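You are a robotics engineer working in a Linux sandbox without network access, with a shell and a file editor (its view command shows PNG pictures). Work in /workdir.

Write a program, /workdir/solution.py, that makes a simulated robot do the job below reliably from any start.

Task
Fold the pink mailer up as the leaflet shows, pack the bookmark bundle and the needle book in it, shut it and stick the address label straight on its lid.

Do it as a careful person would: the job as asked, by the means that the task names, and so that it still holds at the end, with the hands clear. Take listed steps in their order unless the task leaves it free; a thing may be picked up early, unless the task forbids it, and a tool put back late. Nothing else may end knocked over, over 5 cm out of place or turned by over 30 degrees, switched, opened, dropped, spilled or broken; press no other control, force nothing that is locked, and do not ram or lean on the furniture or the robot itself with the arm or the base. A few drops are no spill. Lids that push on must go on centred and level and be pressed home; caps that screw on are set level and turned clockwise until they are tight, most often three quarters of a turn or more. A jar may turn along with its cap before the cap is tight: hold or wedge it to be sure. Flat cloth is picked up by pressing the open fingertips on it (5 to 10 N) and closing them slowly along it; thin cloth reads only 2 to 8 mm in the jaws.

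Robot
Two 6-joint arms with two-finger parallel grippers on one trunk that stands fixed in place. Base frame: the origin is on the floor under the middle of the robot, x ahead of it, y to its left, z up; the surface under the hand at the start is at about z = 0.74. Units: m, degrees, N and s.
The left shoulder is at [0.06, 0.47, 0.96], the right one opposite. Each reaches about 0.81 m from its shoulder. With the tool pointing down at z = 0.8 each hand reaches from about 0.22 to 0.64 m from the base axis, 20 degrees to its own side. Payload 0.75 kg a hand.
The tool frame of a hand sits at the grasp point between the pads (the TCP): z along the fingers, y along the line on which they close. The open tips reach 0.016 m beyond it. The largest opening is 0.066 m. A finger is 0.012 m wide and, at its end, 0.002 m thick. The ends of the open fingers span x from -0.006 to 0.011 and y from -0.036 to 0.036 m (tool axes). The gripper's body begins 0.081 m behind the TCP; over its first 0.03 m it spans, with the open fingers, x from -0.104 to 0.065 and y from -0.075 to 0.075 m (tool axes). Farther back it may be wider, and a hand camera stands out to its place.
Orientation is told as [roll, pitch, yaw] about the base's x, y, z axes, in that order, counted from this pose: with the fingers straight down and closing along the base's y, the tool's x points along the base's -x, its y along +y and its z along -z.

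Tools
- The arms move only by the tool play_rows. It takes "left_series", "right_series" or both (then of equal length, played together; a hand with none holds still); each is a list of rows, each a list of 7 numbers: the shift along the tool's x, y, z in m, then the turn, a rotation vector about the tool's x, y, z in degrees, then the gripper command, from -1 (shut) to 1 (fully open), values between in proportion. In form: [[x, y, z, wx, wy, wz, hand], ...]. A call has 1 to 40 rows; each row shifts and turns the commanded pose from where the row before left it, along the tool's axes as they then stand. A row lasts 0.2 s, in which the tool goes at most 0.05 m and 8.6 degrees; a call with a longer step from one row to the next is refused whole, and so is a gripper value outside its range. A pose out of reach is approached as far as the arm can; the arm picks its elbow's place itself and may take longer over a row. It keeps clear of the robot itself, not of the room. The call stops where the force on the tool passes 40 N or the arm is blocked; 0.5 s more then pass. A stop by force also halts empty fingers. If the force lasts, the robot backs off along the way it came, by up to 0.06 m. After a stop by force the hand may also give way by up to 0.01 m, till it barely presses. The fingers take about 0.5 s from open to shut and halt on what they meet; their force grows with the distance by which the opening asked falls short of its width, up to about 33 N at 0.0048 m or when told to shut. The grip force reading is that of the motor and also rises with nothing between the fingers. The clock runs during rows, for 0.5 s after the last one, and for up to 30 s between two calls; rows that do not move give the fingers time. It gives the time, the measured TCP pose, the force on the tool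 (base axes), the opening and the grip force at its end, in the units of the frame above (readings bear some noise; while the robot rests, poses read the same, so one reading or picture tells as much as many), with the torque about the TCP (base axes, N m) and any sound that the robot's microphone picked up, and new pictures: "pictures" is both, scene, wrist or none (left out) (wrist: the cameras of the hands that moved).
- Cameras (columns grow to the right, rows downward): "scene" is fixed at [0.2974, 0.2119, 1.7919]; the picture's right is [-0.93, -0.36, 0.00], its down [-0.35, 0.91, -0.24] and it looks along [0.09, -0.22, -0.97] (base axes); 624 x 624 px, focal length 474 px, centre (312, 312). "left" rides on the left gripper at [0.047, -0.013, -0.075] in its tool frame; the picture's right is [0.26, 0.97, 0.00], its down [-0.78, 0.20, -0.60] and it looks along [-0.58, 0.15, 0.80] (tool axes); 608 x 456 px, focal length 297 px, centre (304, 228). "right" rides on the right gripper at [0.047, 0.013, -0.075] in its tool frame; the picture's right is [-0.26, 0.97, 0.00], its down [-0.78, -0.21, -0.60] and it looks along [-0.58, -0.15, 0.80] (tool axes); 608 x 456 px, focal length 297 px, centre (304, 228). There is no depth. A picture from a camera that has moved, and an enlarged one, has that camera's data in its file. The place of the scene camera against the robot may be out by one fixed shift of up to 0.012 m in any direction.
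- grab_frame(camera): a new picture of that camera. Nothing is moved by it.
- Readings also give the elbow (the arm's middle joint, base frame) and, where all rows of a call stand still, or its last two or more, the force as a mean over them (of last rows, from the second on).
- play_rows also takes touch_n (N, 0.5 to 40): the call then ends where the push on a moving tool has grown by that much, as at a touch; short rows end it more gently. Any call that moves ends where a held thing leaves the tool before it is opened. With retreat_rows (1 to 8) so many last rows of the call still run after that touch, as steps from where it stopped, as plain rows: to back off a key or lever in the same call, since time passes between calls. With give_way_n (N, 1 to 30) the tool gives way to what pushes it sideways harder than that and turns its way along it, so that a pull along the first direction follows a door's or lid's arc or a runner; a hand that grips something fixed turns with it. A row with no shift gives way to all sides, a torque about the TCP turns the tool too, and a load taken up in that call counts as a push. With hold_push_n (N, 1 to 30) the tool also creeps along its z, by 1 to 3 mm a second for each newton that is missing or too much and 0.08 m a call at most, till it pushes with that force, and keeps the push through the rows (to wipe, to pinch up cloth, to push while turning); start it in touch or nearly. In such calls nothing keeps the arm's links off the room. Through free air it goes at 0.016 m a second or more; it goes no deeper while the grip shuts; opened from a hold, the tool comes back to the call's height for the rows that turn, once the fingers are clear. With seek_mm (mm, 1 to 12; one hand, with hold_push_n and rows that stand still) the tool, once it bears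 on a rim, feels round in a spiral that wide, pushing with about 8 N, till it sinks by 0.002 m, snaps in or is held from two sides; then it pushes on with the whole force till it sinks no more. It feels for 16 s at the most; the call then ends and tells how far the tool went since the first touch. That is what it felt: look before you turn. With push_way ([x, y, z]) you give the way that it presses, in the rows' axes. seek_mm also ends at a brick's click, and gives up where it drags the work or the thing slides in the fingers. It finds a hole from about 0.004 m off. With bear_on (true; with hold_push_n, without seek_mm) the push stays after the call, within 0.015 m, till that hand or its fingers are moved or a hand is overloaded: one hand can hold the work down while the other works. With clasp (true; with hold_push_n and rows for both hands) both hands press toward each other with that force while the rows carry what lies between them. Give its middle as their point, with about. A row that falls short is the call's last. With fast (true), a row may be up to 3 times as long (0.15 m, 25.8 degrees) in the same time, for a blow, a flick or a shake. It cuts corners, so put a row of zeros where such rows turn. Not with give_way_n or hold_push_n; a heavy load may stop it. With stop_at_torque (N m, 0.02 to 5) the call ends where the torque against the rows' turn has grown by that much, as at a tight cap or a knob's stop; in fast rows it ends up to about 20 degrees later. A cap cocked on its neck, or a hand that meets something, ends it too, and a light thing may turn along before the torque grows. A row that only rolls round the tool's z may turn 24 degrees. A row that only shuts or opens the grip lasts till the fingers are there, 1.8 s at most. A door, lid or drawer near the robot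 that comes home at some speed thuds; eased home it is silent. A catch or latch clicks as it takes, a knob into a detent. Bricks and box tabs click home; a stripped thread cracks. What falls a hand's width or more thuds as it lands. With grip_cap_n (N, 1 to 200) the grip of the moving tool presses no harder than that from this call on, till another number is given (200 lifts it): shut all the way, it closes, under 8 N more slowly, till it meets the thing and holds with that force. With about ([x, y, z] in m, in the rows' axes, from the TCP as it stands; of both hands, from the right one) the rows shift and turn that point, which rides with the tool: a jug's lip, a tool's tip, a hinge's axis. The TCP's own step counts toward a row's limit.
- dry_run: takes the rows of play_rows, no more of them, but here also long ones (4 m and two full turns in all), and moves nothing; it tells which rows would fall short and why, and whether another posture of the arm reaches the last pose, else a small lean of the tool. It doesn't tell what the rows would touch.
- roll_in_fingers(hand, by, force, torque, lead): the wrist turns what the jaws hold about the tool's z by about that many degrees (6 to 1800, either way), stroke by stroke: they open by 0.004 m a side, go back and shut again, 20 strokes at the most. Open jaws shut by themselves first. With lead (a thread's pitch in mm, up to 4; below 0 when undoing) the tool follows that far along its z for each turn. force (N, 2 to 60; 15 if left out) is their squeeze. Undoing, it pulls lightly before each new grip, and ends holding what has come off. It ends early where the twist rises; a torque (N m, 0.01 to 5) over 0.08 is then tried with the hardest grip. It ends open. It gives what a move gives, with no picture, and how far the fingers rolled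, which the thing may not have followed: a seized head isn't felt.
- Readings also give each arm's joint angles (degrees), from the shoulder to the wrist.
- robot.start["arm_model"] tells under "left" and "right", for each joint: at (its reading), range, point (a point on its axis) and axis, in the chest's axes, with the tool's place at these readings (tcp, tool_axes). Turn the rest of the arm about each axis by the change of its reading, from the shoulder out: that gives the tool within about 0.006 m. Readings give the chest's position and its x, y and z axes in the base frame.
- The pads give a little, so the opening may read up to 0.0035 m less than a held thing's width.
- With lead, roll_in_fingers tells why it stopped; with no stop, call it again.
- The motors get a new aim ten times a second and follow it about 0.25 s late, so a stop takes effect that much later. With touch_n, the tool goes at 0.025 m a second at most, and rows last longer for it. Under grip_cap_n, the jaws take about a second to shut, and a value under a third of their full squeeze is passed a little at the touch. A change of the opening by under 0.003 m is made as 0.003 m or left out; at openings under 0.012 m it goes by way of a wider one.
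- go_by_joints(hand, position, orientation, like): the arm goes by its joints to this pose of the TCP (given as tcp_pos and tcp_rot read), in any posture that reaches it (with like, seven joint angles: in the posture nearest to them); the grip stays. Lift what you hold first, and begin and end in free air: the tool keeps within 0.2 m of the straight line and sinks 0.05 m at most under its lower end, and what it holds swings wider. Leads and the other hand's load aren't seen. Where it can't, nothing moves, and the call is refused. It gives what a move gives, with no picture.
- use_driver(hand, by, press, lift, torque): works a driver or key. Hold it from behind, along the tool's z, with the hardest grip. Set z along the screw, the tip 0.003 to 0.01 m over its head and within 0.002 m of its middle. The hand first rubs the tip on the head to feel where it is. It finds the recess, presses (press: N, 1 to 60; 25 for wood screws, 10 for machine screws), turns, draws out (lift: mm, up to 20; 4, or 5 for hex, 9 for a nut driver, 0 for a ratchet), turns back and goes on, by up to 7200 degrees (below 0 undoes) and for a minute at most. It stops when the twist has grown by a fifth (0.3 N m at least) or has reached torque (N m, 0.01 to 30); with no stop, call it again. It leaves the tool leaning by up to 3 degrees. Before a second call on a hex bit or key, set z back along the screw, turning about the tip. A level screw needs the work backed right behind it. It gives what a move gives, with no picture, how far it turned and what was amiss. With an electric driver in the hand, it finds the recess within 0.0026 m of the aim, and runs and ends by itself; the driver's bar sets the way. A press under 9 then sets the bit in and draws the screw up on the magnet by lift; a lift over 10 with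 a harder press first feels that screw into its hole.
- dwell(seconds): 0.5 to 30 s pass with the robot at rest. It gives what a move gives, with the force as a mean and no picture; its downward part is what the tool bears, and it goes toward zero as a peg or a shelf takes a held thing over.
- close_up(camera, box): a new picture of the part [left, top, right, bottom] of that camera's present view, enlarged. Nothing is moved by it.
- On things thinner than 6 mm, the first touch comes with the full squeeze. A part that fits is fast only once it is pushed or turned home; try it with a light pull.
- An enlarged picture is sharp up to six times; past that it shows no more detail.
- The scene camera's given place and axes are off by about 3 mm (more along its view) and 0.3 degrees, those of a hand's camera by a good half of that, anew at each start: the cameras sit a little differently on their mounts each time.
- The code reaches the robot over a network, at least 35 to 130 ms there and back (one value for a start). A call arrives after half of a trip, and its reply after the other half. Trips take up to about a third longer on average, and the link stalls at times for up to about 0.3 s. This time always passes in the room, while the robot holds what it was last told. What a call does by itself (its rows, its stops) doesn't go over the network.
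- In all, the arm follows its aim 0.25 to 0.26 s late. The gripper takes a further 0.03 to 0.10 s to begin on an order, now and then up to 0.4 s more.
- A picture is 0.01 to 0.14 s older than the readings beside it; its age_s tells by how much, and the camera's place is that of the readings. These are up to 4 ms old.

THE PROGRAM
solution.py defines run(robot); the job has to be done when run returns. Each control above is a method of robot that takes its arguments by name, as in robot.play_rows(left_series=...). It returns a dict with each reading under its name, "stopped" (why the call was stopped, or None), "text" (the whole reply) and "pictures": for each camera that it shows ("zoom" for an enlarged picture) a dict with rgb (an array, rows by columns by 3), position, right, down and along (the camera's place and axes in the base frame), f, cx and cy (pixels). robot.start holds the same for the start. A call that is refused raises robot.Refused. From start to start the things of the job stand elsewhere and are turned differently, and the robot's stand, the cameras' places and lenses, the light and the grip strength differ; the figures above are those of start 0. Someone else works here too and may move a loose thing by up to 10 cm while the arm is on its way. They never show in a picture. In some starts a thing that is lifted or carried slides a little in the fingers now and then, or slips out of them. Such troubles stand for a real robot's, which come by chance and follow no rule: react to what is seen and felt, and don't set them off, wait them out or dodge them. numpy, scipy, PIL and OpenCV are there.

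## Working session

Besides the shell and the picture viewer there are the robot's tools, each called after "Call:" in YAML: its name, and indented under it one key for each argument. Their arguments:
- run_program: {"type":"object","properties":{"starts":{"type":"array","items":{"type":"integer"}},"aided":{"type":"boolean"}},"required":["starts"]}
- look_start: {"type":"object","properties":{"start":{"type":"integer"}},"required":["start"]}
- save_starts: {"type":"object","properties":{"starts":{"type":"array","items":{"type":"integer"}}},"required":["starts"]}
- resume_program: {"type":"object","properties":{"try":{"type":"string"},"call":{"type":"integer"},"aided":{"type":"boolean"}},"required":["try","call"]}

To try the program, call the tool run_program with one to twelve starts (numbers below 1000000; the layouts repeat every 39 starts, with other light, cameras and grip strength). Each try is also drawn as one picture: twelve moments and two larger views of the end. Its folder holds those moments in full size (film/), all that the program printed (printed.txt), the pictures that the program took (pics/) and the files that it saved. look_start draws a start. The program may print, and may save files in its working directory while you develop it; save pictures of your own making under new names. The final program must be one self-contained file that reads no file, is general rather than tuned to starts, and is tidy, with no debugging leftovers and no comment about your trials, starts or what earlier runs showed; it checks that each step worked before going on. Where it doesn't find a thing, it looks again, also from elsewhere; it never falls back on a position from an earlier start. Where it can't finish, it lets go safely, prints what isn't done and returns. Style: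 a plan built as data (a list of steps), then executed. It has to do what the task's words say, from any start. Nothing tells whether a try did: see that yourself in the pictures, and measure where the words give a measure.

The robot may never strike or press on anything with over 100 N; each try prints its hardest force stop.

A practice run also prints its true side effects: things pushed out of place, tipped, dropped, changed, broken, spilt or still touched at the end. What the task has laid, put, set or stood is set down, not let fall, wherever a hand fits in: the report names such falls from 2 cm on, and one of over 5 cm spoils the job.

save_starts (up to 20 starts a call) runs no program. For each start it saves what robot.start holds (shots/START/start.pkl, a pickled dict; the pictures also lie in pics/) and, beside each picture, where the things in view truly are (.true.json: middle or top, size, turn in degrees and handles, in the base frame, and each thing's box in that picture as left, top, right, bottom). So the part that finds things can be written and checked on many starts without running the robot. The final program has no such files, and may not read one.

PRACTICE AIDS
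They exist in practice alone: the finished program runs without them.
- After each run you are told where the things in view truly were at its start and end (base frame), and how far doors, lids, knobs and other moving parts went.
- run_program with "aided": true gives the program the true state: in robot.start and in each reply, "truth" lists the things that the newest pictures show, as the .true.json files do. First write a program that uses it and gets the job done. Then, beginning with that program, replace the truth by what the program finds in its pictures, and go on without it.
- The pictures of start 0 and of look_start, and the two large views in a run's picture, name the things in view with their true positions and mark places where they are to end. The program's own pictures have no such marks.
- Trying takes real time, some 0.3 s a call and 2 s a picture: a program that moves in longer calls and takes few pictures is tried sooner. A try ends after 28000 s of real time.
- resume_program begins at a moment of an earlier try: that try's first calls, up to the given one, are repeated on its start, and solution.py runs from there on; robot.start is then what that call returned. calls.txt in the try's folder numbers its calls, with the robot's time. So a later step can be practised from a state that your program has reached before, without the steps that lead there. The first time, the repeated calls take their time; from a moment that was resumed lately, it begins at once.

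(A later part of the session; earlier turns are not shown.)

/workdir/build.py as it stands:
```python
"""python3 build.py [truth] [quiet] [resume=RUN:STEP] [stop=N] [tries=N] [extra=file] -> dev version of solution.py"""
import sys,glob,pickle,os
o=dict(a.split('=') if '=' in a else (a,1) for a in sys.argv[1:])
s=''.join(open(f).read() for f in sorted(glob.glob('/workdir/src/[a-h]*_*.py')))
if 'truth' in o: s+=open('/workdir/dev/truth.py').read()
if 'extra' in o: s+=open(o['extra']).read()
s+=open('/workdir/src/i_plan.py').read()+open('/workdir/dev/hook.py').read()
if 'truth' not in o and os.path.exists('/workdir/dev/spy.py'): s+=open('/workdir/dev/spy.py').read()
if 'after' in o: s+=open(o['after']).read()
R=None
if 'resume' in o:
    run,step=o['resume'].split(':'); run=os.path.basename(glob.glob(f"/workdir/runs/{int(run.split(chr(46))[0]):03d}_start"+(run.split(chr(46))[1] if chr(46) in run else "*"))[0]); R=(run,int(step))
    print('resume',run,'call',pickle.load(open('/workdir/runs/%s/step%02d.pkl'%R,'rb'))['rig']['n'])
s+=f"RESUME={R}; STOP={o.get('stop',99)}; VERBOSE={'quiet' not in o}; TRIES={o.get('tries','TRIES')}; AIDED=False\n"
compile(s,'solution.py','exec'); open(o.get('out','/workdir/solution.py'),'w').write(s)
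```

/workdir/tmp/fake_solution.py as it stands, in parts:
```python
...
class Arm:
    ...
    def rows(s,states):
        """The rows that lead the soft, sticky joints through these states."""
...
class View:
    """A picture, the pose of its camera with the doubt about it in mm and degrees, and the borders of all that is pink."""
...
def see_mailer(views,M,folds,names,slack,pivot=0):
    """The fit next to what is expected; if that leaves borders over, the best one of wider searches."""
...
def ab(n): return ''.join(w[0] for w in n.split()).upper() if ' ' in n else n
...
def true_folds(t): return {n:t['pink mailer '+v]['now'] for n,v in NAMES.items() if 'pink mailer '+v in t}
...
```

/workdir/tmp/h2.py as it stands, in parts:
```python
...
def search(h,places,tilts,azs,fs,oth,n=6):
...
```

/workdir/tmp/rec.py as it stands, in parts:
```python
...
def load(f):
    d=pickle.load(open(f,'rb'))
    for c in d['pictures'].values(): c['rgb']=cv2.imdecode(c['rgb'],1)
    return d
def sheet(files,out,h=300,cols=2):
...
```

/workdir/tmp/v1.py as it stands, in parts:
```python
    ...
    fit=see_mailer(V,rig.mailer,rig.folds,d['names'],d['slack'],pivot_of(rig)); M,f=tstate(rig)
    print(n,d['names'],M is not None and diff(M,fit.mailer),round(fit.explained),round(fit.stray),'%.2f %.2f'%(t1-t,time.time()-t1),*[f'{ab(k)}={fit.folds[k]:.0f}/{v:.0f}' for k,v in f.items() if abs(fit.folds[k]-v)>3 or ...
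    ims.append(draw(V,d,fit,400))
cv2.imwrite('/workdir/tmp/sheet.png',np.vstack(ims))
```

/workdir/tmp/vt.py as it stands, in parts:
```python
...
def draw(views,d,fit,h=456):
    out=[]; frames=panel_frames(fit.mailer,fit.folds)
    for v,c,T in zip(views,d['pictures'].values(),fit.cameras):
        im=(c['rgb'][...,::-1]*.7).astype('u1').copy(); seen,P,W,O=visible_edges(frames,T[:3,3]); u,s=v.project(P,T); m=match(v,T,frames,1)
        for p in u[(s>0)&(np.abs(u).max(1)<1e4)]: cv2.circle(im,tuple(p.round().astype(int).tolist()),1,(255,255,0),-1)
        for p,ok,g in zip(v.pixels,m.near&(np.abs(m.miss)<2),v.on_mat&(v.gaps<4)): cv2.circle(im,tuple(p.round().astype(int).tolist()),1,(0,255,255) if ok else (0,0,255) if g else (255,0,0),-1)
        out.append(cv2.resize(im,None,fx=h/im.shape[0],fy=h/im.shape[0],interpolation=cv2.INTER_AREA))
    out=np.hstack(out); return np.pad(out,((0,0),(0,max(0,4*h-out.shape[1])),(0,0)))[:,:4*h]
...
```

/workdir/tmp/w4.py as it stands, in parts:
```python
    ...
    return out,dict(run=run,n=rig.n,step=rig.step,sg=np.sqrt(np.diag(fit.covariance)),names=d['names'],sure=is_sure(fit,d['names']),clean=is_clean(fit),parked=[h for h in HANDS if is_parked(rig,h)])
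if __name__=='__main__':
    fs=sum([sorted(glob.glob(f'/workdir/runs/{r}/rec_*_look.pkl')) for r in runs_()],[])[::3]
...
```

```bash
cd /workdir/runs; for r in 080_* 079_* ; do python3 - $r <<'E'
import sys,re
r=sys.argv[1]; out=[]; on=False
for l in open(r+'/log.txt'):
    if ' == ' in l:
        if out: print(r[1:].replace('_start','.'),' '.join(out)[:230]); out=[]
        on='roll the' in l
    elif on:
        w=l.split(); f=lambda k:re.sub(r'\s+',',',re.search(k+r'\[\s*(.*?)\]',l)[1])
        if w[2] in('shut','down'): out.append(f"{w[2][0]}{w[3]}{'C' if 'True' in l else ''}[{f('lag')}|{f('F').split(',')[2]}]"+''.join('/'+x.split('=')[1] for x in w if '=' in x))
        if w[2]=='stop:': out.append('STOP')
        if w[2]=='pressed': out.append('p'+w[3][0])
E
done
```

```text
80.1 s18.5[-3,1,1|0] s8.6[-1,0,0|2] d8.4[-1,0,-9|9] d8.4[-1,-1,-16|23] d8.6C[-2,-2,-20|27] pT
80.1 s13.4[2,0,-3|3] s8.6[1,0,-2|1] d8.4[2,0,-10|13] d8.6C[2,-1,-17|26] pT
80.10 s17.1[-3,-1,-2|0] s11.6[-2,-1,-3|1] s8.4[-1,-2,-4|4] d8.4[-1,-2,-11|19] d8.7C[-2,-3,-18|25] pT
80.10 s18.1[3,0,-2|0] s10.8[1,0,-3|3] s8.4[0,-1,-4|3] d8.4[1,-1,-12|16] d8.7C[1,-3,-18|23] pT
80.15 s17.0[-3,-1,-1|-1] s11.5[-1,-1,-2|2] s8.5[0,-1,-3|3] d8.5[0,-1,-10|15] d8.9C[0,-3,-15|21] pT
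80.15 s18.1[5,2,-2|0] s8.9[1,1,-3|0] d8.5[2,0,-11|11] d9.2C[2,-2,-13|20] pT
80.28 s18.5[-3,-2,-2|0] s12.2[-1,-2,-3|3] s8.3[0,-2,-3|3] d8.6[0,-3,-10|18] d8.9C[0,-4,-15|22] pT
80.28 s10.6[2,1,0|0] s8.9[3,1,0|-1] d8.6[3,1,-9|8] d8.9C[4,0,-15|21] pT
80.36 s15.9[-3,0,-2|1] s8.4[-1,0,-3|3] d8.1[-1,-1,-12|13] d8.7C[-1,-2,-17|25] pT
80.36 s15.6[2,1,-1|1] s8.4[0,0,-3|5] d8.1[0,0,-11|13] d8.4[1,-1,-18|26] d8.7C[2,-1,-23|32] pT
80.46 s15.4[-3,0,-1|0] s8.4[-1,0,-2|0] d8.1[-1,-1,-10|10] d8.1[-2,-3,-18|26] d8.4[-2,-3,-23|31] STOP
80.46 s15.4[3,1,-1|0] s8.4[0,0,0|-1] d8.1[1,0,-8|13] STOP s43.2[15,-2,-17|24] s31.9[11,-3,-19|17] s26.7[10,-3,-20|17] s24.4[9,-3,-17|13] s48.1[19,0,-13|13] s37.7[13,1,-13|8] s30.7[11,1,-15|14] s27.3[9,1,-12|9] s49.3[19,-2,-15|14] s40.3[
80.50 s16.5[-4,1,1|0] s8.7[-2,1,0|0] d8.4[-2,1,-8|9] d8.7C[-2,0,-14|18] pT
80.50 s18.0[5,1,-3|1] s11.6[4,1,-5|3] s8.4[2,1,-6|4] d8.7C[3,1,-12|18] pT
80.65 s17.6[-4,1,-2|0] s8.8[-1,-1,-3|4] d8.4[-1,-1,-12|14] d8.8[-2,-2,-18|23] d9.0C[-2,-4,-23|30] pT
80.65 s16.3[5,0,-1|0] s8.6[2,0,-2|0] d8.4[2,-1,-10|11] d8.4[3,-2,-17|22] d8.8C[4,-2,-23|31] pT
79.10 s16.5[-4,0,-2|-1]/91/86/77 s10.3[-2,0,-4|1]/90/69/107 d8.4[-1,-1,-12|12]/90/69/111 d8.7C[-2,-2,-18|26]/90/80/100 pT
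79.10 s17.9[4,-2,0|0]/90/93/68 s8.7[1,-2,-2|2]/90/70/110 d8.6[2,-3,-10|10]/90/69/111 d8.7C[2,-4,-17|22]/90/80/101 pT
79.12 s17.1[-4,1,-2|1]/90/84/80 s11.9[-3,1,-3|0]/90/71/102 s8.4[-2,1,-3|0]/90/69/111 d8.4[-2,0,-11|16]/90/71/109 d8.8C[-2,-1,-16|22]/90/80/100 pT
79.12 s18.2[4,2,-1|0]/90/93/68 s8.8[1,2,-2|0]/90/69/111 d8.4[1,2,-10|13]/90/70/110 d9.1C[1,0,-12|23]/90/81/99 pT
79.17 s17.0[-3,1,-3|0]/90/86/77 s11.0[-2,1,-4|3]/90/70/104 s8.3[0,0,-5|2]/90/68/112 d8.4[-1,0,-12|21]/90/71/110 d8.7C[-1,-2,-19|27]/90/80/101 pT
79.17 s17.5[2,1,0|0]/89/93/69 s8.7[1,0,-2|0]/90/70/110 d8.3[1,0,-10|10]/90/67/113 d8.4[1,-1,-18|24]/90/70/110 d8.6C[1,-2,-23|32]/90/80/100 STOP
79.21 s17.9[-4,0,-2|0]/91/83/81 s8.7[-1,-1,-4|2]/90/69/111 d8.6[-1,-1,-12|11]/90/69/111 d8.7C[-2,-3,-18|23]/90/80/101 pT
79.21 s10.4[1,0,0|0]/90/70/110 d8.6[2,0,-7|9]/90/69/111 d8.7[3,-1,-14|22]/90/79/102 d8.9C[3,-2,-20|29]/90/80/101 pT
79.28 s17.8[-5,0,-3|0]/90/90/72 s12.2[-4,0,-4|2]/90/73/98 s8.3[-3,0,-5|4]/90/69/111 d8.6[-2,0,-12|18]/90/79/101 d8.9C[-3,-2,-17|24]/90/80/100 pT
79.28 s14.9[3,3,0|1]/90/72/99 s8.9[2,3,0|0]/90/70/111 d8.6[2,2,-8|8]/90/69/111 d8.6C[3,1,-14|19]/90/80/100 pT
79.33 s15.2[-4,3,-2|0]/90/76/92 s8.6[-2,2,-3|0]/90/68/112 d8.4[-3,2,-11|12]/90/68/112 d8.7C[-3,0,-17|26]/90/80/100 pT
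79.33 s19.2[6,1,-1|0]/90/95/65 s8.7[2,0,-2|2]/90/67/113 d8.4[3,0,-10|10]/90/67/113 d8.7C[4,-1,-16|23]/90/80/101 pT
79.36 s17.1[-5,-1,-3|0]/90/84/80 s8.7[-2,-1,-5|2]/90/68/112 d8.4[-3,-2,-13|13]/90/68/112 d8.7C[-3,-3,-18|26]/90/81/100 pT
79.36 s16.5[2,-1,-1|2]/90/78/89 s8.7[0,-2,-3|3]/90/62/118 d8.1[0,-2,-11|15]/90/61/119 d8.4[2,-4,-18|25]/90/67/112 d8.7C[3,-5,-21|31]/90/81/100 pT
79.5 s19.1[-3,1,0|0]/91/87/76 s10.9[0,0,-2|0]/90/69/107 s8.4[1,0,-2|3]/90/69/111 d8.5[0,-1,-10|15]/90/71/109 d9.0C[0,-3,-15|19]/90/81/100 pT
79.5 s18.6[6,1,-1|0]/90/94/66 s8.8[3,0,-2|2]/90/70/110 d8.5[3,0,-10|12]/90/70/110 d8.8C[3,-2,-13|20]/90/81/100 pT
```

```bash
cd /workdir; cat > tmp/see.py <<'E'
"""python3 tmp/see.py RUN.START height cols calls... : recorded views (new format), with the fit drawn if -f"""
from vt import *
def rload(f):
    d=pickle.load(open(f,'rb')); V=[]
    for c,T,doubt in d['views']:
        c['rgb']=cv2.imdecode(c['rgb'],1); v=View(c,T,(1,1)); v.doubt=doubt; V.append(v)
    return d,V
def rdir(a): return glob.glob(f'/workdir/runs/{int(a.split(".")[0]):03d}_start{a.split(".")[1]}')[0]
if __name__=='__main__':
    A=[a for a in sys.argv[1:] if a!='-f']; R=rdir(A[0]); h=int(A[1]); cols=int(A[2]); rows=[]
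    for n in A[3:]:
        f=min(glob.glob(R+'/rec_*'),key=lambda f:abs(int(f.split('rec_')[1][:4])-int(n))); d,V=rload(f)
        if '-f' in sys.argv and d['kind']=='look':
            fit=see_mailer(V,*d['args']); tf=true_folds(d['truth']); print(f[-13:],round(fit.explained),round(fit.stray),*[f'{ab(k)}={fit.folds[k]:.0f}/{v:.0f}' for k,v in tf.items() if abs(fit.folds[k]-v)>4]); r=draw(V,dict(pictures={i:v.picture for i,v in enumerate(V)}),fit,h)
        else:
            r=np.hstack([cv2.resize(v.picture['rgb'][...,::-1],None,fx=h/v.picture['rgb'].shape[0],fy=h/v.picture['rgb'].shape[0],interpolation=cv2.INTER_AREA) for v in V])
        r=np.pad(r,((0,0),(0,4*h),(0,0)))[:,:int(3.7*h)].copy(); cv2.putText(r,f.split('rec_')[1][:-4],(4,16),0,.55,(0,255,255),2); rows.append(r)
    while len(rows)%cols: rows.append(rows[0]*0)
    cv2.imwrite('/workdir/tmp/sheet.png',np.vstack([np.hstack(rows[i:i+cols]) for i in range(0,len(rows),cols)]))
E
cd tmp; python3 see.py 80.1 380 1 328 336; grep -h "hold right" ../runs/080_start1/log.txt; for s in 10 36 28 1 15 50 65 46; do awk '/== 5 /,/== 7 /' ../runs/080_start$s/log.txt | grep -A1 -e squeezed | grep -v '^--' | sed -E 's/^[0-9]+ [0-9]+ //; s/err[^ ]* [0-9]+\/[0-9]+//; s/\(e[^)]*\)//g; s/F\[.*\]//' | tr '\n' ' '; echo; done
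```

```text
101 123 hold right lag[-1 -2 -1] F[-1  2 13]
114 139 hold right lag[-1  0  0] F[-3 -1 22]
183 260 hold right lag[-3 -2  0] F[-6  5 11]
208 298 hold right lag[0 0 0] F[ 3  1 24]
271 387 hold right lag[-1  0 -1] F[-4  3 10]
291 416 hold right lag[ 1 -1 -1] F[-6  4  7]
304 435 hold right lag[ 0 -1  0] F[ 3 -2 19]
361 516 hold right lag[0 1 3] F[-2  5  6]
383 548 hold right lag[-1  0  3] F[-4 14  8]
396 570 hold right lag[-1 -1  0] F[-1  1  9]
squeezed 11.2 lag[4 1 4]  look (1.4,1.9,-1.2)  LFE=96/95 squeezed 11.6 lag[ 6 -6 -2]  look (0.8,0.8,-0.5)  LBE=93/93 
squeezed 13.2 lag[1 2 3]  look (0.5,-0.3,-0.6)  LFE=88/88 squeezed 12.0 lag[ 3 -4  1]  look (0.1,-0.4,-0.0)  LBE=95/95 
squeezed 11.6 lag[2 1 4]  look (1.4,1.7,-1.3)  LFE=98/95 squeezed 11.2 lag[ 3 -3  1]  look (0.1,-0.4,0.3)  LBE=98/98 
squeezed 11.5 lag[2 1 3]  look (-0.3,2.0,-1.1)  LFE=94/96 squeezed 12.6 lag[ 19 -16   1]  look (-3.8,-23.9,15.0)  LBE=65/32 squeezed 13.9 lag[ 11 -10   5]  look (0.9,1.5,-1.0)  LBE=92/86 
squeezed 12.2 lag[2 0 2]  look (1.9,2.0,-1.4)  LFE=95/94 squeezed 11.5 lag[ 6 -6  1]  look (0.5,0.5,-0.3)  LBE=91/93 
squeezed 12.8 lag[ 1 -1  1]  look (1.3,3.0,-1.9)  LFE=86/93 squeezed 12.5 lag[10 -7  4]  look (1.4,1.3,-0.8)  LBE=89/89 
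squeezed 11.9 lag[ 4 -1  5]  look (1.5,2.5,-1.5)  LFE=94/95 squeezed 11.4 lag[ 4 -5  3]  look (0.4,0.3,0.1)  LBE=99/95 
squeezed 11.3 lag[1 0 2]  look (2.9,1.2,-2.3)  LFE=96/94 squeezed 13.3 lag[ 3 -3  1]  look (0.3,0.9,0.0)  LBE=88/89 
```

View /workdir/tmp/sheet.png

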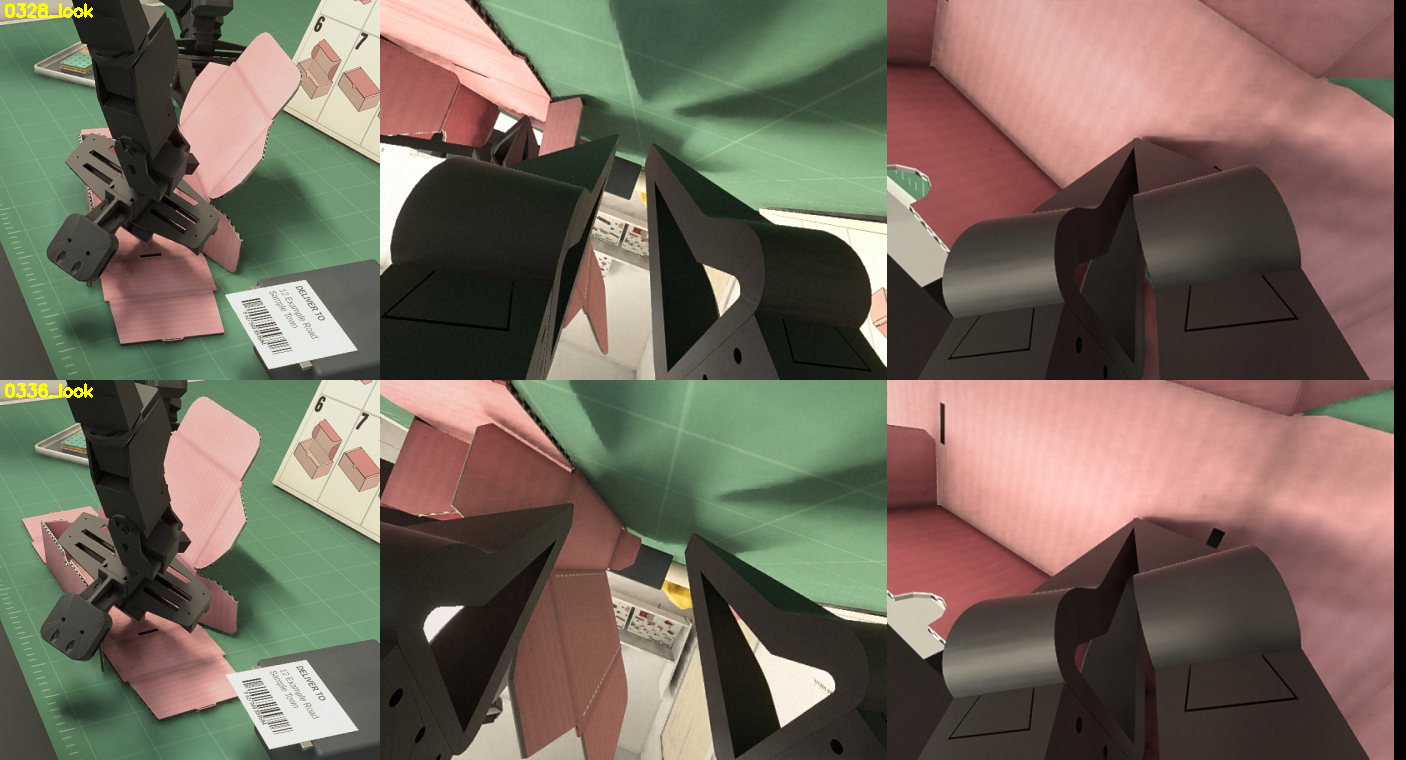

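```bash
cd /workdir && ls && wc src/* && cat build.py
```

```text
build.py
dev
fk.sh
last.sh
mk.sh
pics
runs
shots
solution.py
src
start0
tmp
   92   423  5261 src/a_geom.py
  142   724  9486 src/b_arms.py
   35   129  2499 src/c_mailer.py
  100   460  6512 src/d_room.py
  181   962 16363 src/e_vision.py
   94   506  7482 src/ee_find.py
  100   534  6709 src/f_hold.py
  215  1066 18854 src/g_fold.py
  149   757 11600 src/h_pack.py
   31   182  2314 src/i_plan.py
 1139  5743 87080 total
"""python3 build.py [truth] [quiet] [resume=RUN:STEP] [stop=N] [tries=N] [extra=file] -> dev version of solution.py"""
import sys,glob,pickle,os
o=dict(a.split('=') if '=' in a else (a,1) for a in sys.argv[1:])
s=''.join(open(f).read() for f in sorted(glob.glob('/workdir/src/[a-h]*_*.py')))
if 'truth' in o: s+=open('/workdir/dev/truth.py').read()
if 'extra' in o: s+=open(o['extra']).read()
s+=open('/workdir/src/i_plan.py').read()+open('/workdir/dev/hook.py').read()
if 'truth' not in o and os.path.exists('/workdir/dev/spy.py'): s+=open('/workdir/dev/spy.py').read()
if 'after' in o: s+=open(o['after']).read()
R=None
if 'resume' in o:
    run,step=o['resume'].split(':'); run=os.path.basename(glob.glob(f"/workdir/runs/{int(run.split(chr(46))[0]):03d}_start"+(run.split(chr(46))[1] if chr(46) in run else "*"))[0]); R=(run,int(step))
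    print('resume',run,'call',pickle.load(open('/workdir/runs/%s/step%02d.pkl'%R,'rb'))['rig']['n'])
s+=f"RESUME={R}; STOP={o.get('stop',99)}; VERBOSE={'quiet' not in o}; TRIES={o.get('tries','TRIES')}; AIDED=False\n"
compile(s,'solution.py','exec'); open(o.get('out','/workdir/solution.py'),'w').write(s)
```

```bash
cd /workdir && cat src/a_geom.py src/b_arms.py
```

```text
"""Folds the pink mailer, packs it, shuts it and sticks the address label on its lid.

Lengths are in mm, angles in degrees, forces in N; a pose is a 4 x 4 matrix. The mailer's frame lies on the table
under the middle of its base, with X to its right and Y toward its lid. The job is the list PLAN at the end.
"""
import re
from collections import namedtuple
import cv2
import numpy as np
from scipy.ndimage import map_coordinates
from scipy.optimize import least_squares
from scipy.spatial import cKDTree
from scipy.spatial.transform import Rotation
## Poses
EX,EY,EZ=np.eye(3)
DOWN=np.diag([-1.,1,-1])
def sind(a): return np.sin(np.radians(a))
def cosd(a): return np.cos(np.radians(a))
def atan2d(y,x): return np.degrees(np.arctan2(y,x))
def wrap(a): return (a+180)%360-180
def unit(v): return np.array(v,float)/np.linalg.norm(v)
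def pose(p=(0,0,0),R=None):
    T=np.eye(4); T[:3,3]=p
    if R is not None: T[:3,:3]=R
    return T
def shift(x,y,z): return pose((x,y,z))
def Rx(a): c,n=cosd(a),sind(a); return np.array([[1,0,0,0],[0,c,-n,0],[0,n,c,0],[0,0,0,1.]])
def Ry(a): c,n=cosd(a),sind(a); return np.array([[c,0,n,0],[0,1,0,0],[-n,0,c,0],[0,0,0,1.]])
def Rz(a): c,n=cosd(a),sind(a); return np.array([[c,-n,0,0],[n,c,0,0],[0,0,1,0],[0,0,0,1.]])
def rotation(vector): return cv2.Rodrigues(np.radians(np.array(vector,float)))[0]
def rotvec(R): return Rotation.from_matrix(R).as_rotvec(degrees=True)
def twist(x): return pose(x[:3],rotation(x[3:6]))
def inv(T): return pose(-T[:3,:3].T@T[:3,3],T[:3,:3].T)
def at(T,points): return np.asarray(points,float)@T[:3,:3].T+T[:3,3]
def yaw_of(T): return atan2d(T[1,0],T[0,0])
def between(A,B,t): return pose(A[:3,3]*(1-t)+B[:3,3]*t,A[:3,:3]@rotation(t*rotvec(A[:3,:3].T@B[:3,:3])))
def apart(A,B):
    """The distance and the angle between two poses."""
    return np.linalg.norm(A[:3,3]-B[:3,3]),np.degrees(np.arccos(np.clip((np.sum(A[:3,:3]*B[:3,:3])-1)/2,-1,1)))
def up(T,d): return shift(0,0,d)@T
def back(T,d): return T@shift(0,0,-d)
def moved(T,frame,*d):
    """T shifted by d along the axes of frame."""
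    return pose(frame[:3,:3]@d)@T
def hand(point,along,closing,camera,offset=0):
    """The pose of the fingertips, with the big camera housing toward camera.

    The place that lies offset from their middle along the closing line is at point.
    """
    z=unit(along); y=unit(np.array(closing,float)-z*np.dot(closing,z)); T=pose(point,np.c_[np.cross(y,z),y,z])@shift(0,-offset,0)
    return T@Rz(180) if T[:3,0]@camera>0 else T
def lean(tilt,azimuth): return np.array([-sind(tilt)*cosd(azimuth),-sind(tilt)*sind(azimuth),-cosd(tilt)])
def outline(polygon,step):
    """Points along a polygon and its direction at each."""
    points,ways=[],[]; polygon=np.array(polygon,float)
    for a,b in zip(polygon,np.roll(polygon,-1,0)):
        n=max(1,int(np.linalg.norm(b-a)/step)); points.append(a+np.outer((np.arange(n)+.5)/n,b-a)); ways.append(np.tile(unit(b-a),(n,1)))
    return np.vstack(points),np.vstack(ways)
## Arm kinematics
HANDS=('left','right')
SIDE={'left':-1,'right':1}
OTHER={'left':'right','right':'left'}
SHOULDER={'left':np.array([60.,470,960]),'right':np.array([60.,-470,960])}
UPPER,ELBOW,FORE,WRIST=300.,59.6,300.,199.8
LIMITS=np.array([[-175,175],[-104,70],[2,178],[-175,175],[-105,126],[-175,175.]])
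TIP=shift(2.5,0,16)  # the middle of the fingertips, seen from the TCP
def read_pose(reply,h): return pose(np.array(reply[h+'_tcp_pos'])*1000,Rotation.from_euler('xyz',reply[h+'_tcp_rot'],degrees=True).as_matrix()@DOWN)
def read_joints(reply,h): sg=SIDE[h]; return np.array(reply[h+'_joint angles'])[[0,1,3,4,5,6]]*[sg,1,1,sg,1,sg]
def links(h,q):
    """The frames behind the six joints; the last one is the TCP's."""
    waist=pose(SHOULDER[h])@Rz(q[0]); upper=waist@Ry(q[1]); elbow=upper@shift(ELBOW,0,UPPER)@Ry(q[2]); fore=elbow@shift(0,0,FORE)@Rz(q[3]); wrist=fore@Ry(q[4])
    return waist,upper,elbow,fore,wrist,wrist@Rz(q[5])@shift(0,0,WRIST)
def fk(h,q): return links(h,q)[5]
def jacobian(h,q,point):
    """The speed of a point of the hand and the axis of turn for each joint."""
    frames=links(h,q); axes=np.array([F[:3,k] for F,k in zip(frames,(2,1,1,2,1,2))])
    return np.cross(axes,point-np.array([F[:3,3] for F in frames])).T,axes.T
def ik(h,T):
    """The two postures that put the TCP at T, with the wrist bent either way; none if it is too far."""
    w=T[:3,3]-WRIST*T[:3,2]-SHOULDER[h]; reach=np.linalg.norm(w); upper=np.hypot(UPPER,ELBOW); kink=atan2d(ELBOW,UPPER)
    if not 50<reach<upper+FORE-.5: return []
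    bend=np.degrees(np.arccos((reach**2-upper**2-FORE**2)/(2*upper*FORE)))
    arm=[atan2d(w[1],w[0]),atan2d(np.hypot(w[0],w[1]),w[2])-atan2d(FORE*sind(bend),upper+FORE*cosd(bend))-kink,bend+kink]
    R=(Rz(arm[0])@Ry(arm[1]+arm[2]))[:3,:3].T@T[:3,:3]
    a,b,c=atan2d(R[1,2],R[0,2]),atan2d(np.hypot(R[0,2],R[1,2]),R[2,2]),atan2d(R[2,1],-R[2,0])
    return [np.array([*arm,a,b,c]),np.array([*arm,wrap(a+180),-b,wrap(c+180)])]
def refine(h,T,q):
    """The posture next to q that puts the TCP at T."""
    for _ in range(3):
        F=fk(h,q); speed,axes=jacobian(h,q,F[:3,3]); J=np.vstack([np.radians(speed),3*axes]); miss=np.r_[T[:3,3]-F[:3,3],3*rotvec(T[:3,:3]@F[:3,:3].T)]
        q=q+np.linalg.solve(J.T@J+.05*np.eye(6),J.T@miss)
    return q
## Driving the soft arms
PLAY=np.array([.13,.60,.35,.12,.12,.10])  # how far friction lets each joint trail its command
STIFFNESS=np.radians([150,530,450,156,74,21.])*1000  # N mm a degree
class Trouble(Exception):
    """A step went otherwise than it should."""
class OutOfReach(Trouble):
    """An arm cannot take a pose."""
# A way is a list of poses and of these. What is left out stays as it is.
To=namedtuple('To','pose width force',defaults=(None,None))
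Swing=namedtuple('Swing','posture')
Grip=namedtuple('Grip','width rows',defaults=(3,))
Push=namedtuple('Push','down')
class Arm:
    """One arm. Its posture reads q, is wanted at q_wanted and is commanded to q_told."""
    def __init__(s,h,reply):
        s.h=h; s.offset=s.usual_offset=np.zeros(6); s.mount=np.eye(4); s.heading=np.zeros(6); s.holds=None; s.carries=None; s.held_width=0; s.told=[]; s.q_expected=None
        s.read(reply); s.width=s.opening; s.resync()
    def read(s,reply): s.q=refine(s.h,read_pose(reply,s.h),read_joints(reply,s.h)); s.opening=reply[s.h+'_opening']*1000
    def resync(s): s.q_told=s.q.copy(); s.q_wanted=s.q.copy(); s.force=np.zeros(3)
    def tip(s,q=None): return fk(s.h,(s.q if q is None else q)+s.offset)@TIP
    def goal(s): return s.tip(s.q_wanted)
    def lag(s): return (s.goal()-s.tip())[:3,3]
    def correct(s,change):
        """Takes note that in this posture the hand is truly off by change."""
        q=s.q+s.offset; s.offset=refine(s.h,change@fk(s.h,q),q)-s.q
    def lacking(s,way):
        """The push along way that would take the fingertips to where they are wanted."""
        J=way@jacobian(s.h,s.q+s.offset,s.tip()[:3,3])[0]; return way@s.lag()/np.radians(J@(J/STIFFNESS))
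    def solve(s,T,near=None,bend=0):
        """The posture for a pose of the fingertips: with the wrist bent that way, or else next to near."""
        found=[q-s.offset for q in ik(s.h,T@inv(TIP))]; found=[q for q in found if np.all(q>LIMITS[:,0]+1.5) and np.all(q<LIMITS[:,1]-1.5)]
        if not found: raise OutOfReach(f'the {s.h} hand cannot reach {T[:3,3].round()}')
        near=s.q_wanted if near is None else near
        return min(found,key=lambda q:-bend*q[4] if bend else np.abs(q-near).sum())
    def swing(s,start,end):
        """Postures from start to end, a row apart. The forearm rolls only while the wrist is bent."""
        t=np.linspace(0,1,101); fine=start+np.outer(t,end-start)
        share=np.cumsum(np.minimum(np.abs(fine[:,4]),20)**2+1); roll=start[3]+(end[3]-start[3])*(share-share[0])/(share[-1]-share[0])
        fine[:,5]=np.clip(fine[:,5]+fine[:,3]-roll,-173,173); fine[:,3]=roll
        tips=[s.tip(q) for q in fine[::10]]; gaps=np.array([apart(A,B) for A,B in zip(tips,tips[1:])])
        rows=np.r_[0,np.cumsum(np.max([gaps[:,0]/35,gaps[:,1]/6.5,np.abs(np.diff(fine[::10],axis=0)).max(1)/9],0))]+t[::10]*1e-6
        picks=np.interp(np.linspace(0,rows[-1],int(rows[-1])+2)[1:],rows,t[::10])
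        return np.array([np.interp(picks,t,joint) for joint in fine.T]).T
    def line(s,q,end,speed,turn):
        """Postures along the straight line from q to the pose end, each with its share of the way."""
        start=s.tip(q); length,angle=apart(start,end); n=np.ceil(max(length/(speed*.2),angle/(turn*.2),1)); t=0
        while t<1-1e-9:
            step=min(1/n,1-t)
            while np.abs((ahead:=s.solve(between(start,end,t+step),q))-q).max()>=9:
                step/=2
                if step<.02/n: raise OutOfReach(f'the {s.h} wrist cannot follow to {end[:3,3].round()}')
            t,q=t+step,ahead
            yield t,q
    def plan(s,way,speed,turn):
        """The posture, opening and force for each row of a way."""
        states=[(s.q_wanted,s.width,s.force)]
        for part in way:
            q,width,force=states[-1]
            if isinstance(part,Grip): states+=[(q,part.width,force)]*part.rows
            elif isinstance(part,Push): states+=[(q,width,force*(1-t)-t*part.down*EZ) for t in (1/3,2/3,1)]
            elif isinstance(part,Swing): states+=[(x,width,force) for x in s.swing(q,part.posture)]
            else:
                part=part if isinstance(part,To) else To(part)
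                wider=0 if part.width is None else part.width-width; end=force if part.force is None else np.array(part.force,float)
                states+=[(x,width+t*wider,force*(1-t)+t*end) for t,x in s.line(q,part.pose,speed,turn)]
        return states[1:]
    def rows(s,states):
        """The rows that lead the soft, sticky joints through these states."""
        rows=[]; s.q_expected=s.q.copy(); s.told=[]
        for q,width,force in states:
            load=jacobian(s.h,q+s.offset,s.tip(q)[:3,3])[0].T@force/STIFFNESS
            change=np.where(np.abs(q-s.q_wanted)>.03,q-s.q_wanted,load) if force.any() else q-s.q_expected
            moving=np.abs(change)>(.005 if force.any() else .03)
            s.heading=np.where(moving,np.sign(change),s.heading); s.q_expected=np.where(moving,q,s.q_expected)
            told=q+PLAY*s.heading+load; start=fk(s.h,s.q_told); length,angle=apart(start,fk(s.h,told)); excess=max(length/48,angle/8.3)
            if excess>1: told=s.q_told+(told-s.q_told)*.97/excess
            step=inv(start)@fk(s.h,told)
            rows.append(np.r_[step[:3,3]/1000,rotvec(step[:3,:3]),np.clip(width/33-1,-1,1)].tolist())
            s.q_told,s.q_wanted,s.force,s.width=told,q,force,width; s.told.append(told)
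        return rows
    def trim(s):
        """Learns from a move through free air how far the robot's command has drifted from q_told."""
        drift=between(np.eye(4),inv(fk(s.h,s.q_expected))@fk(s.h,s.q),.7); s.q_told=refine(s.h,fk(s.h,s.q_told)@drift,s.q_told)
class Rig:
    """The robot and what is known of the things before it."""
    def __init__(s,robot):
        s.robot=robot; s.arm={h:Arm(h,robot.start) for h in HANDS}; s.scene=robot.start['pictures']['scene']; s.scene_pose=camera_pose(s.scene)
        s.mailer=WORK_AREA; s.folds=dict.fromkeys(PANELS,0); s.things={}; s.far_end=575; s.clicked=False
    def call(s,name,**arguments):
        try: reply=getattr(s.robot,name)(**arguments)
        except s.robot.Refused as reason: raise Trouble(f'the robot refused: {reason}') from None
        if 'left_tcp_pos' in reply:
            for arm in s.arm.values(): arm.read(reply)
        s.clicked|='click' in reply.get('text','')
        return reply
    def play(s,states,free=False,wait=0,**options):
        """Plays rows for one or both hands. Any stop lets both arms go slack, so their pushes are taken up again."""
        n=max(map(len,states.values()))+wait; states={h:x+x[-1:]*(n-len(x)) for h,x in states.items()}; done=breaks=0
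        while done<n:
            reply=s.call('play_rows',**{h+'_series':s.arm[h].rows(x[done:done+40]) for h,x in states.items()},**options)
            stop,short=reply['stopped'],re.search(r'out of reach.*?row (\d+)',reply['text'])
            if not stop and not short: done+=40; continue
            breaks+=1
            if breaks>6 or (stop and 'left the tool' not in stop):
                for arm in s.arm.values(): arm.resync()
                raise Trouble('a hand was stopped')
            if stop:
                for arm in s.arm.values(): arm.q_told=arm.q.copy()
                idle={h+'_series':arm.rows([(arm.q_wanted,arm.width,arm.force)]*2) for h,arm in s.arm.items() if h not in states}
                if idle: s.call('play_rows',**idle)
                done=min(done+int(re.search(r'row (\d+)',stop+' row 1')[1])-1,n-1)
            else:
                for h in states: s.arm[h].q_told=s.arm[h].told[int(short[1])-1]
                done+=int(short[1])
        for h in states:
            arm=s.arm[h]; length,angle=apart(arm.tip(),arm.goal())
            if length>45 or angle>15 or abs(arm.q[3]-arm.q_wanted[3])>100:
                dev('astray',arm.q.round(),arm.q_wanted.round()); arm.resync(); raise Trouble(f'the {h} hand is not where it was sent')
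            if free and not arm.force.any(): arm.trim()
    def move(s,h,*way,speed=60,turn=25,**how):
        """Takes one hand along a way. Rows cannot tell which way the wrist is to bend, so it passes straight by its joints."""
        arm=s.arm[h]; states=arm.plan(way,speed,turn)
        while True:
            bends=np.array([q[4] for q,_,_ in states])*np.sign(arm.q_wanted[4]); beyond=np.flatnonzero(bends<-7)
            if not len(beyond): return s.play({h:states},**how)
            before=np.flatnonzero(bends[:beyond[0]]>7); states,first=states[beyond[0]:],states[:before.max(initial=-1)+1]
            if first: s.play({h:first},free=True)
            s.go_by_joints(h,states[0][0])
    def go_by_joints(s,h,q):
        arm=s.arm[h]; T=fk(h,q); sg=SIDE[h]; turn=Rotation.from_matrix(T[:3,:3]@DOWN).as_euler('xyz',degrees=True)
        reply=s.call('go_by_joints',hand=h,position=(T[:3,3]/1000).tolist(),orientation=turn.tolist(),like=np.insert(q*[sg,1,1,sg,1,sg],2,0).tolist()); arm.resync()
        dev('by joints',(arm.q-q).round(1))
        if reply['stopped']: raise Trouble(f'the {h} arm was stopped')
        arm.q_told,arm.q_wanted=q,q
    def settle(s,h):
        """Brings a free hand to rest where it is wanted."""
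        arm=s.arm[h]
        for _ in range(4):
            s.move(h,Grip(arm.width,2),free=True); length,angle=apart(arm.tip(),arm.goal())
            if length<3 and angle<1: return
        dev('unsettled',h,round(length),round(angle,1))
        if length>10: raise Trouble(f'something is in the way of the {h} hand')
```

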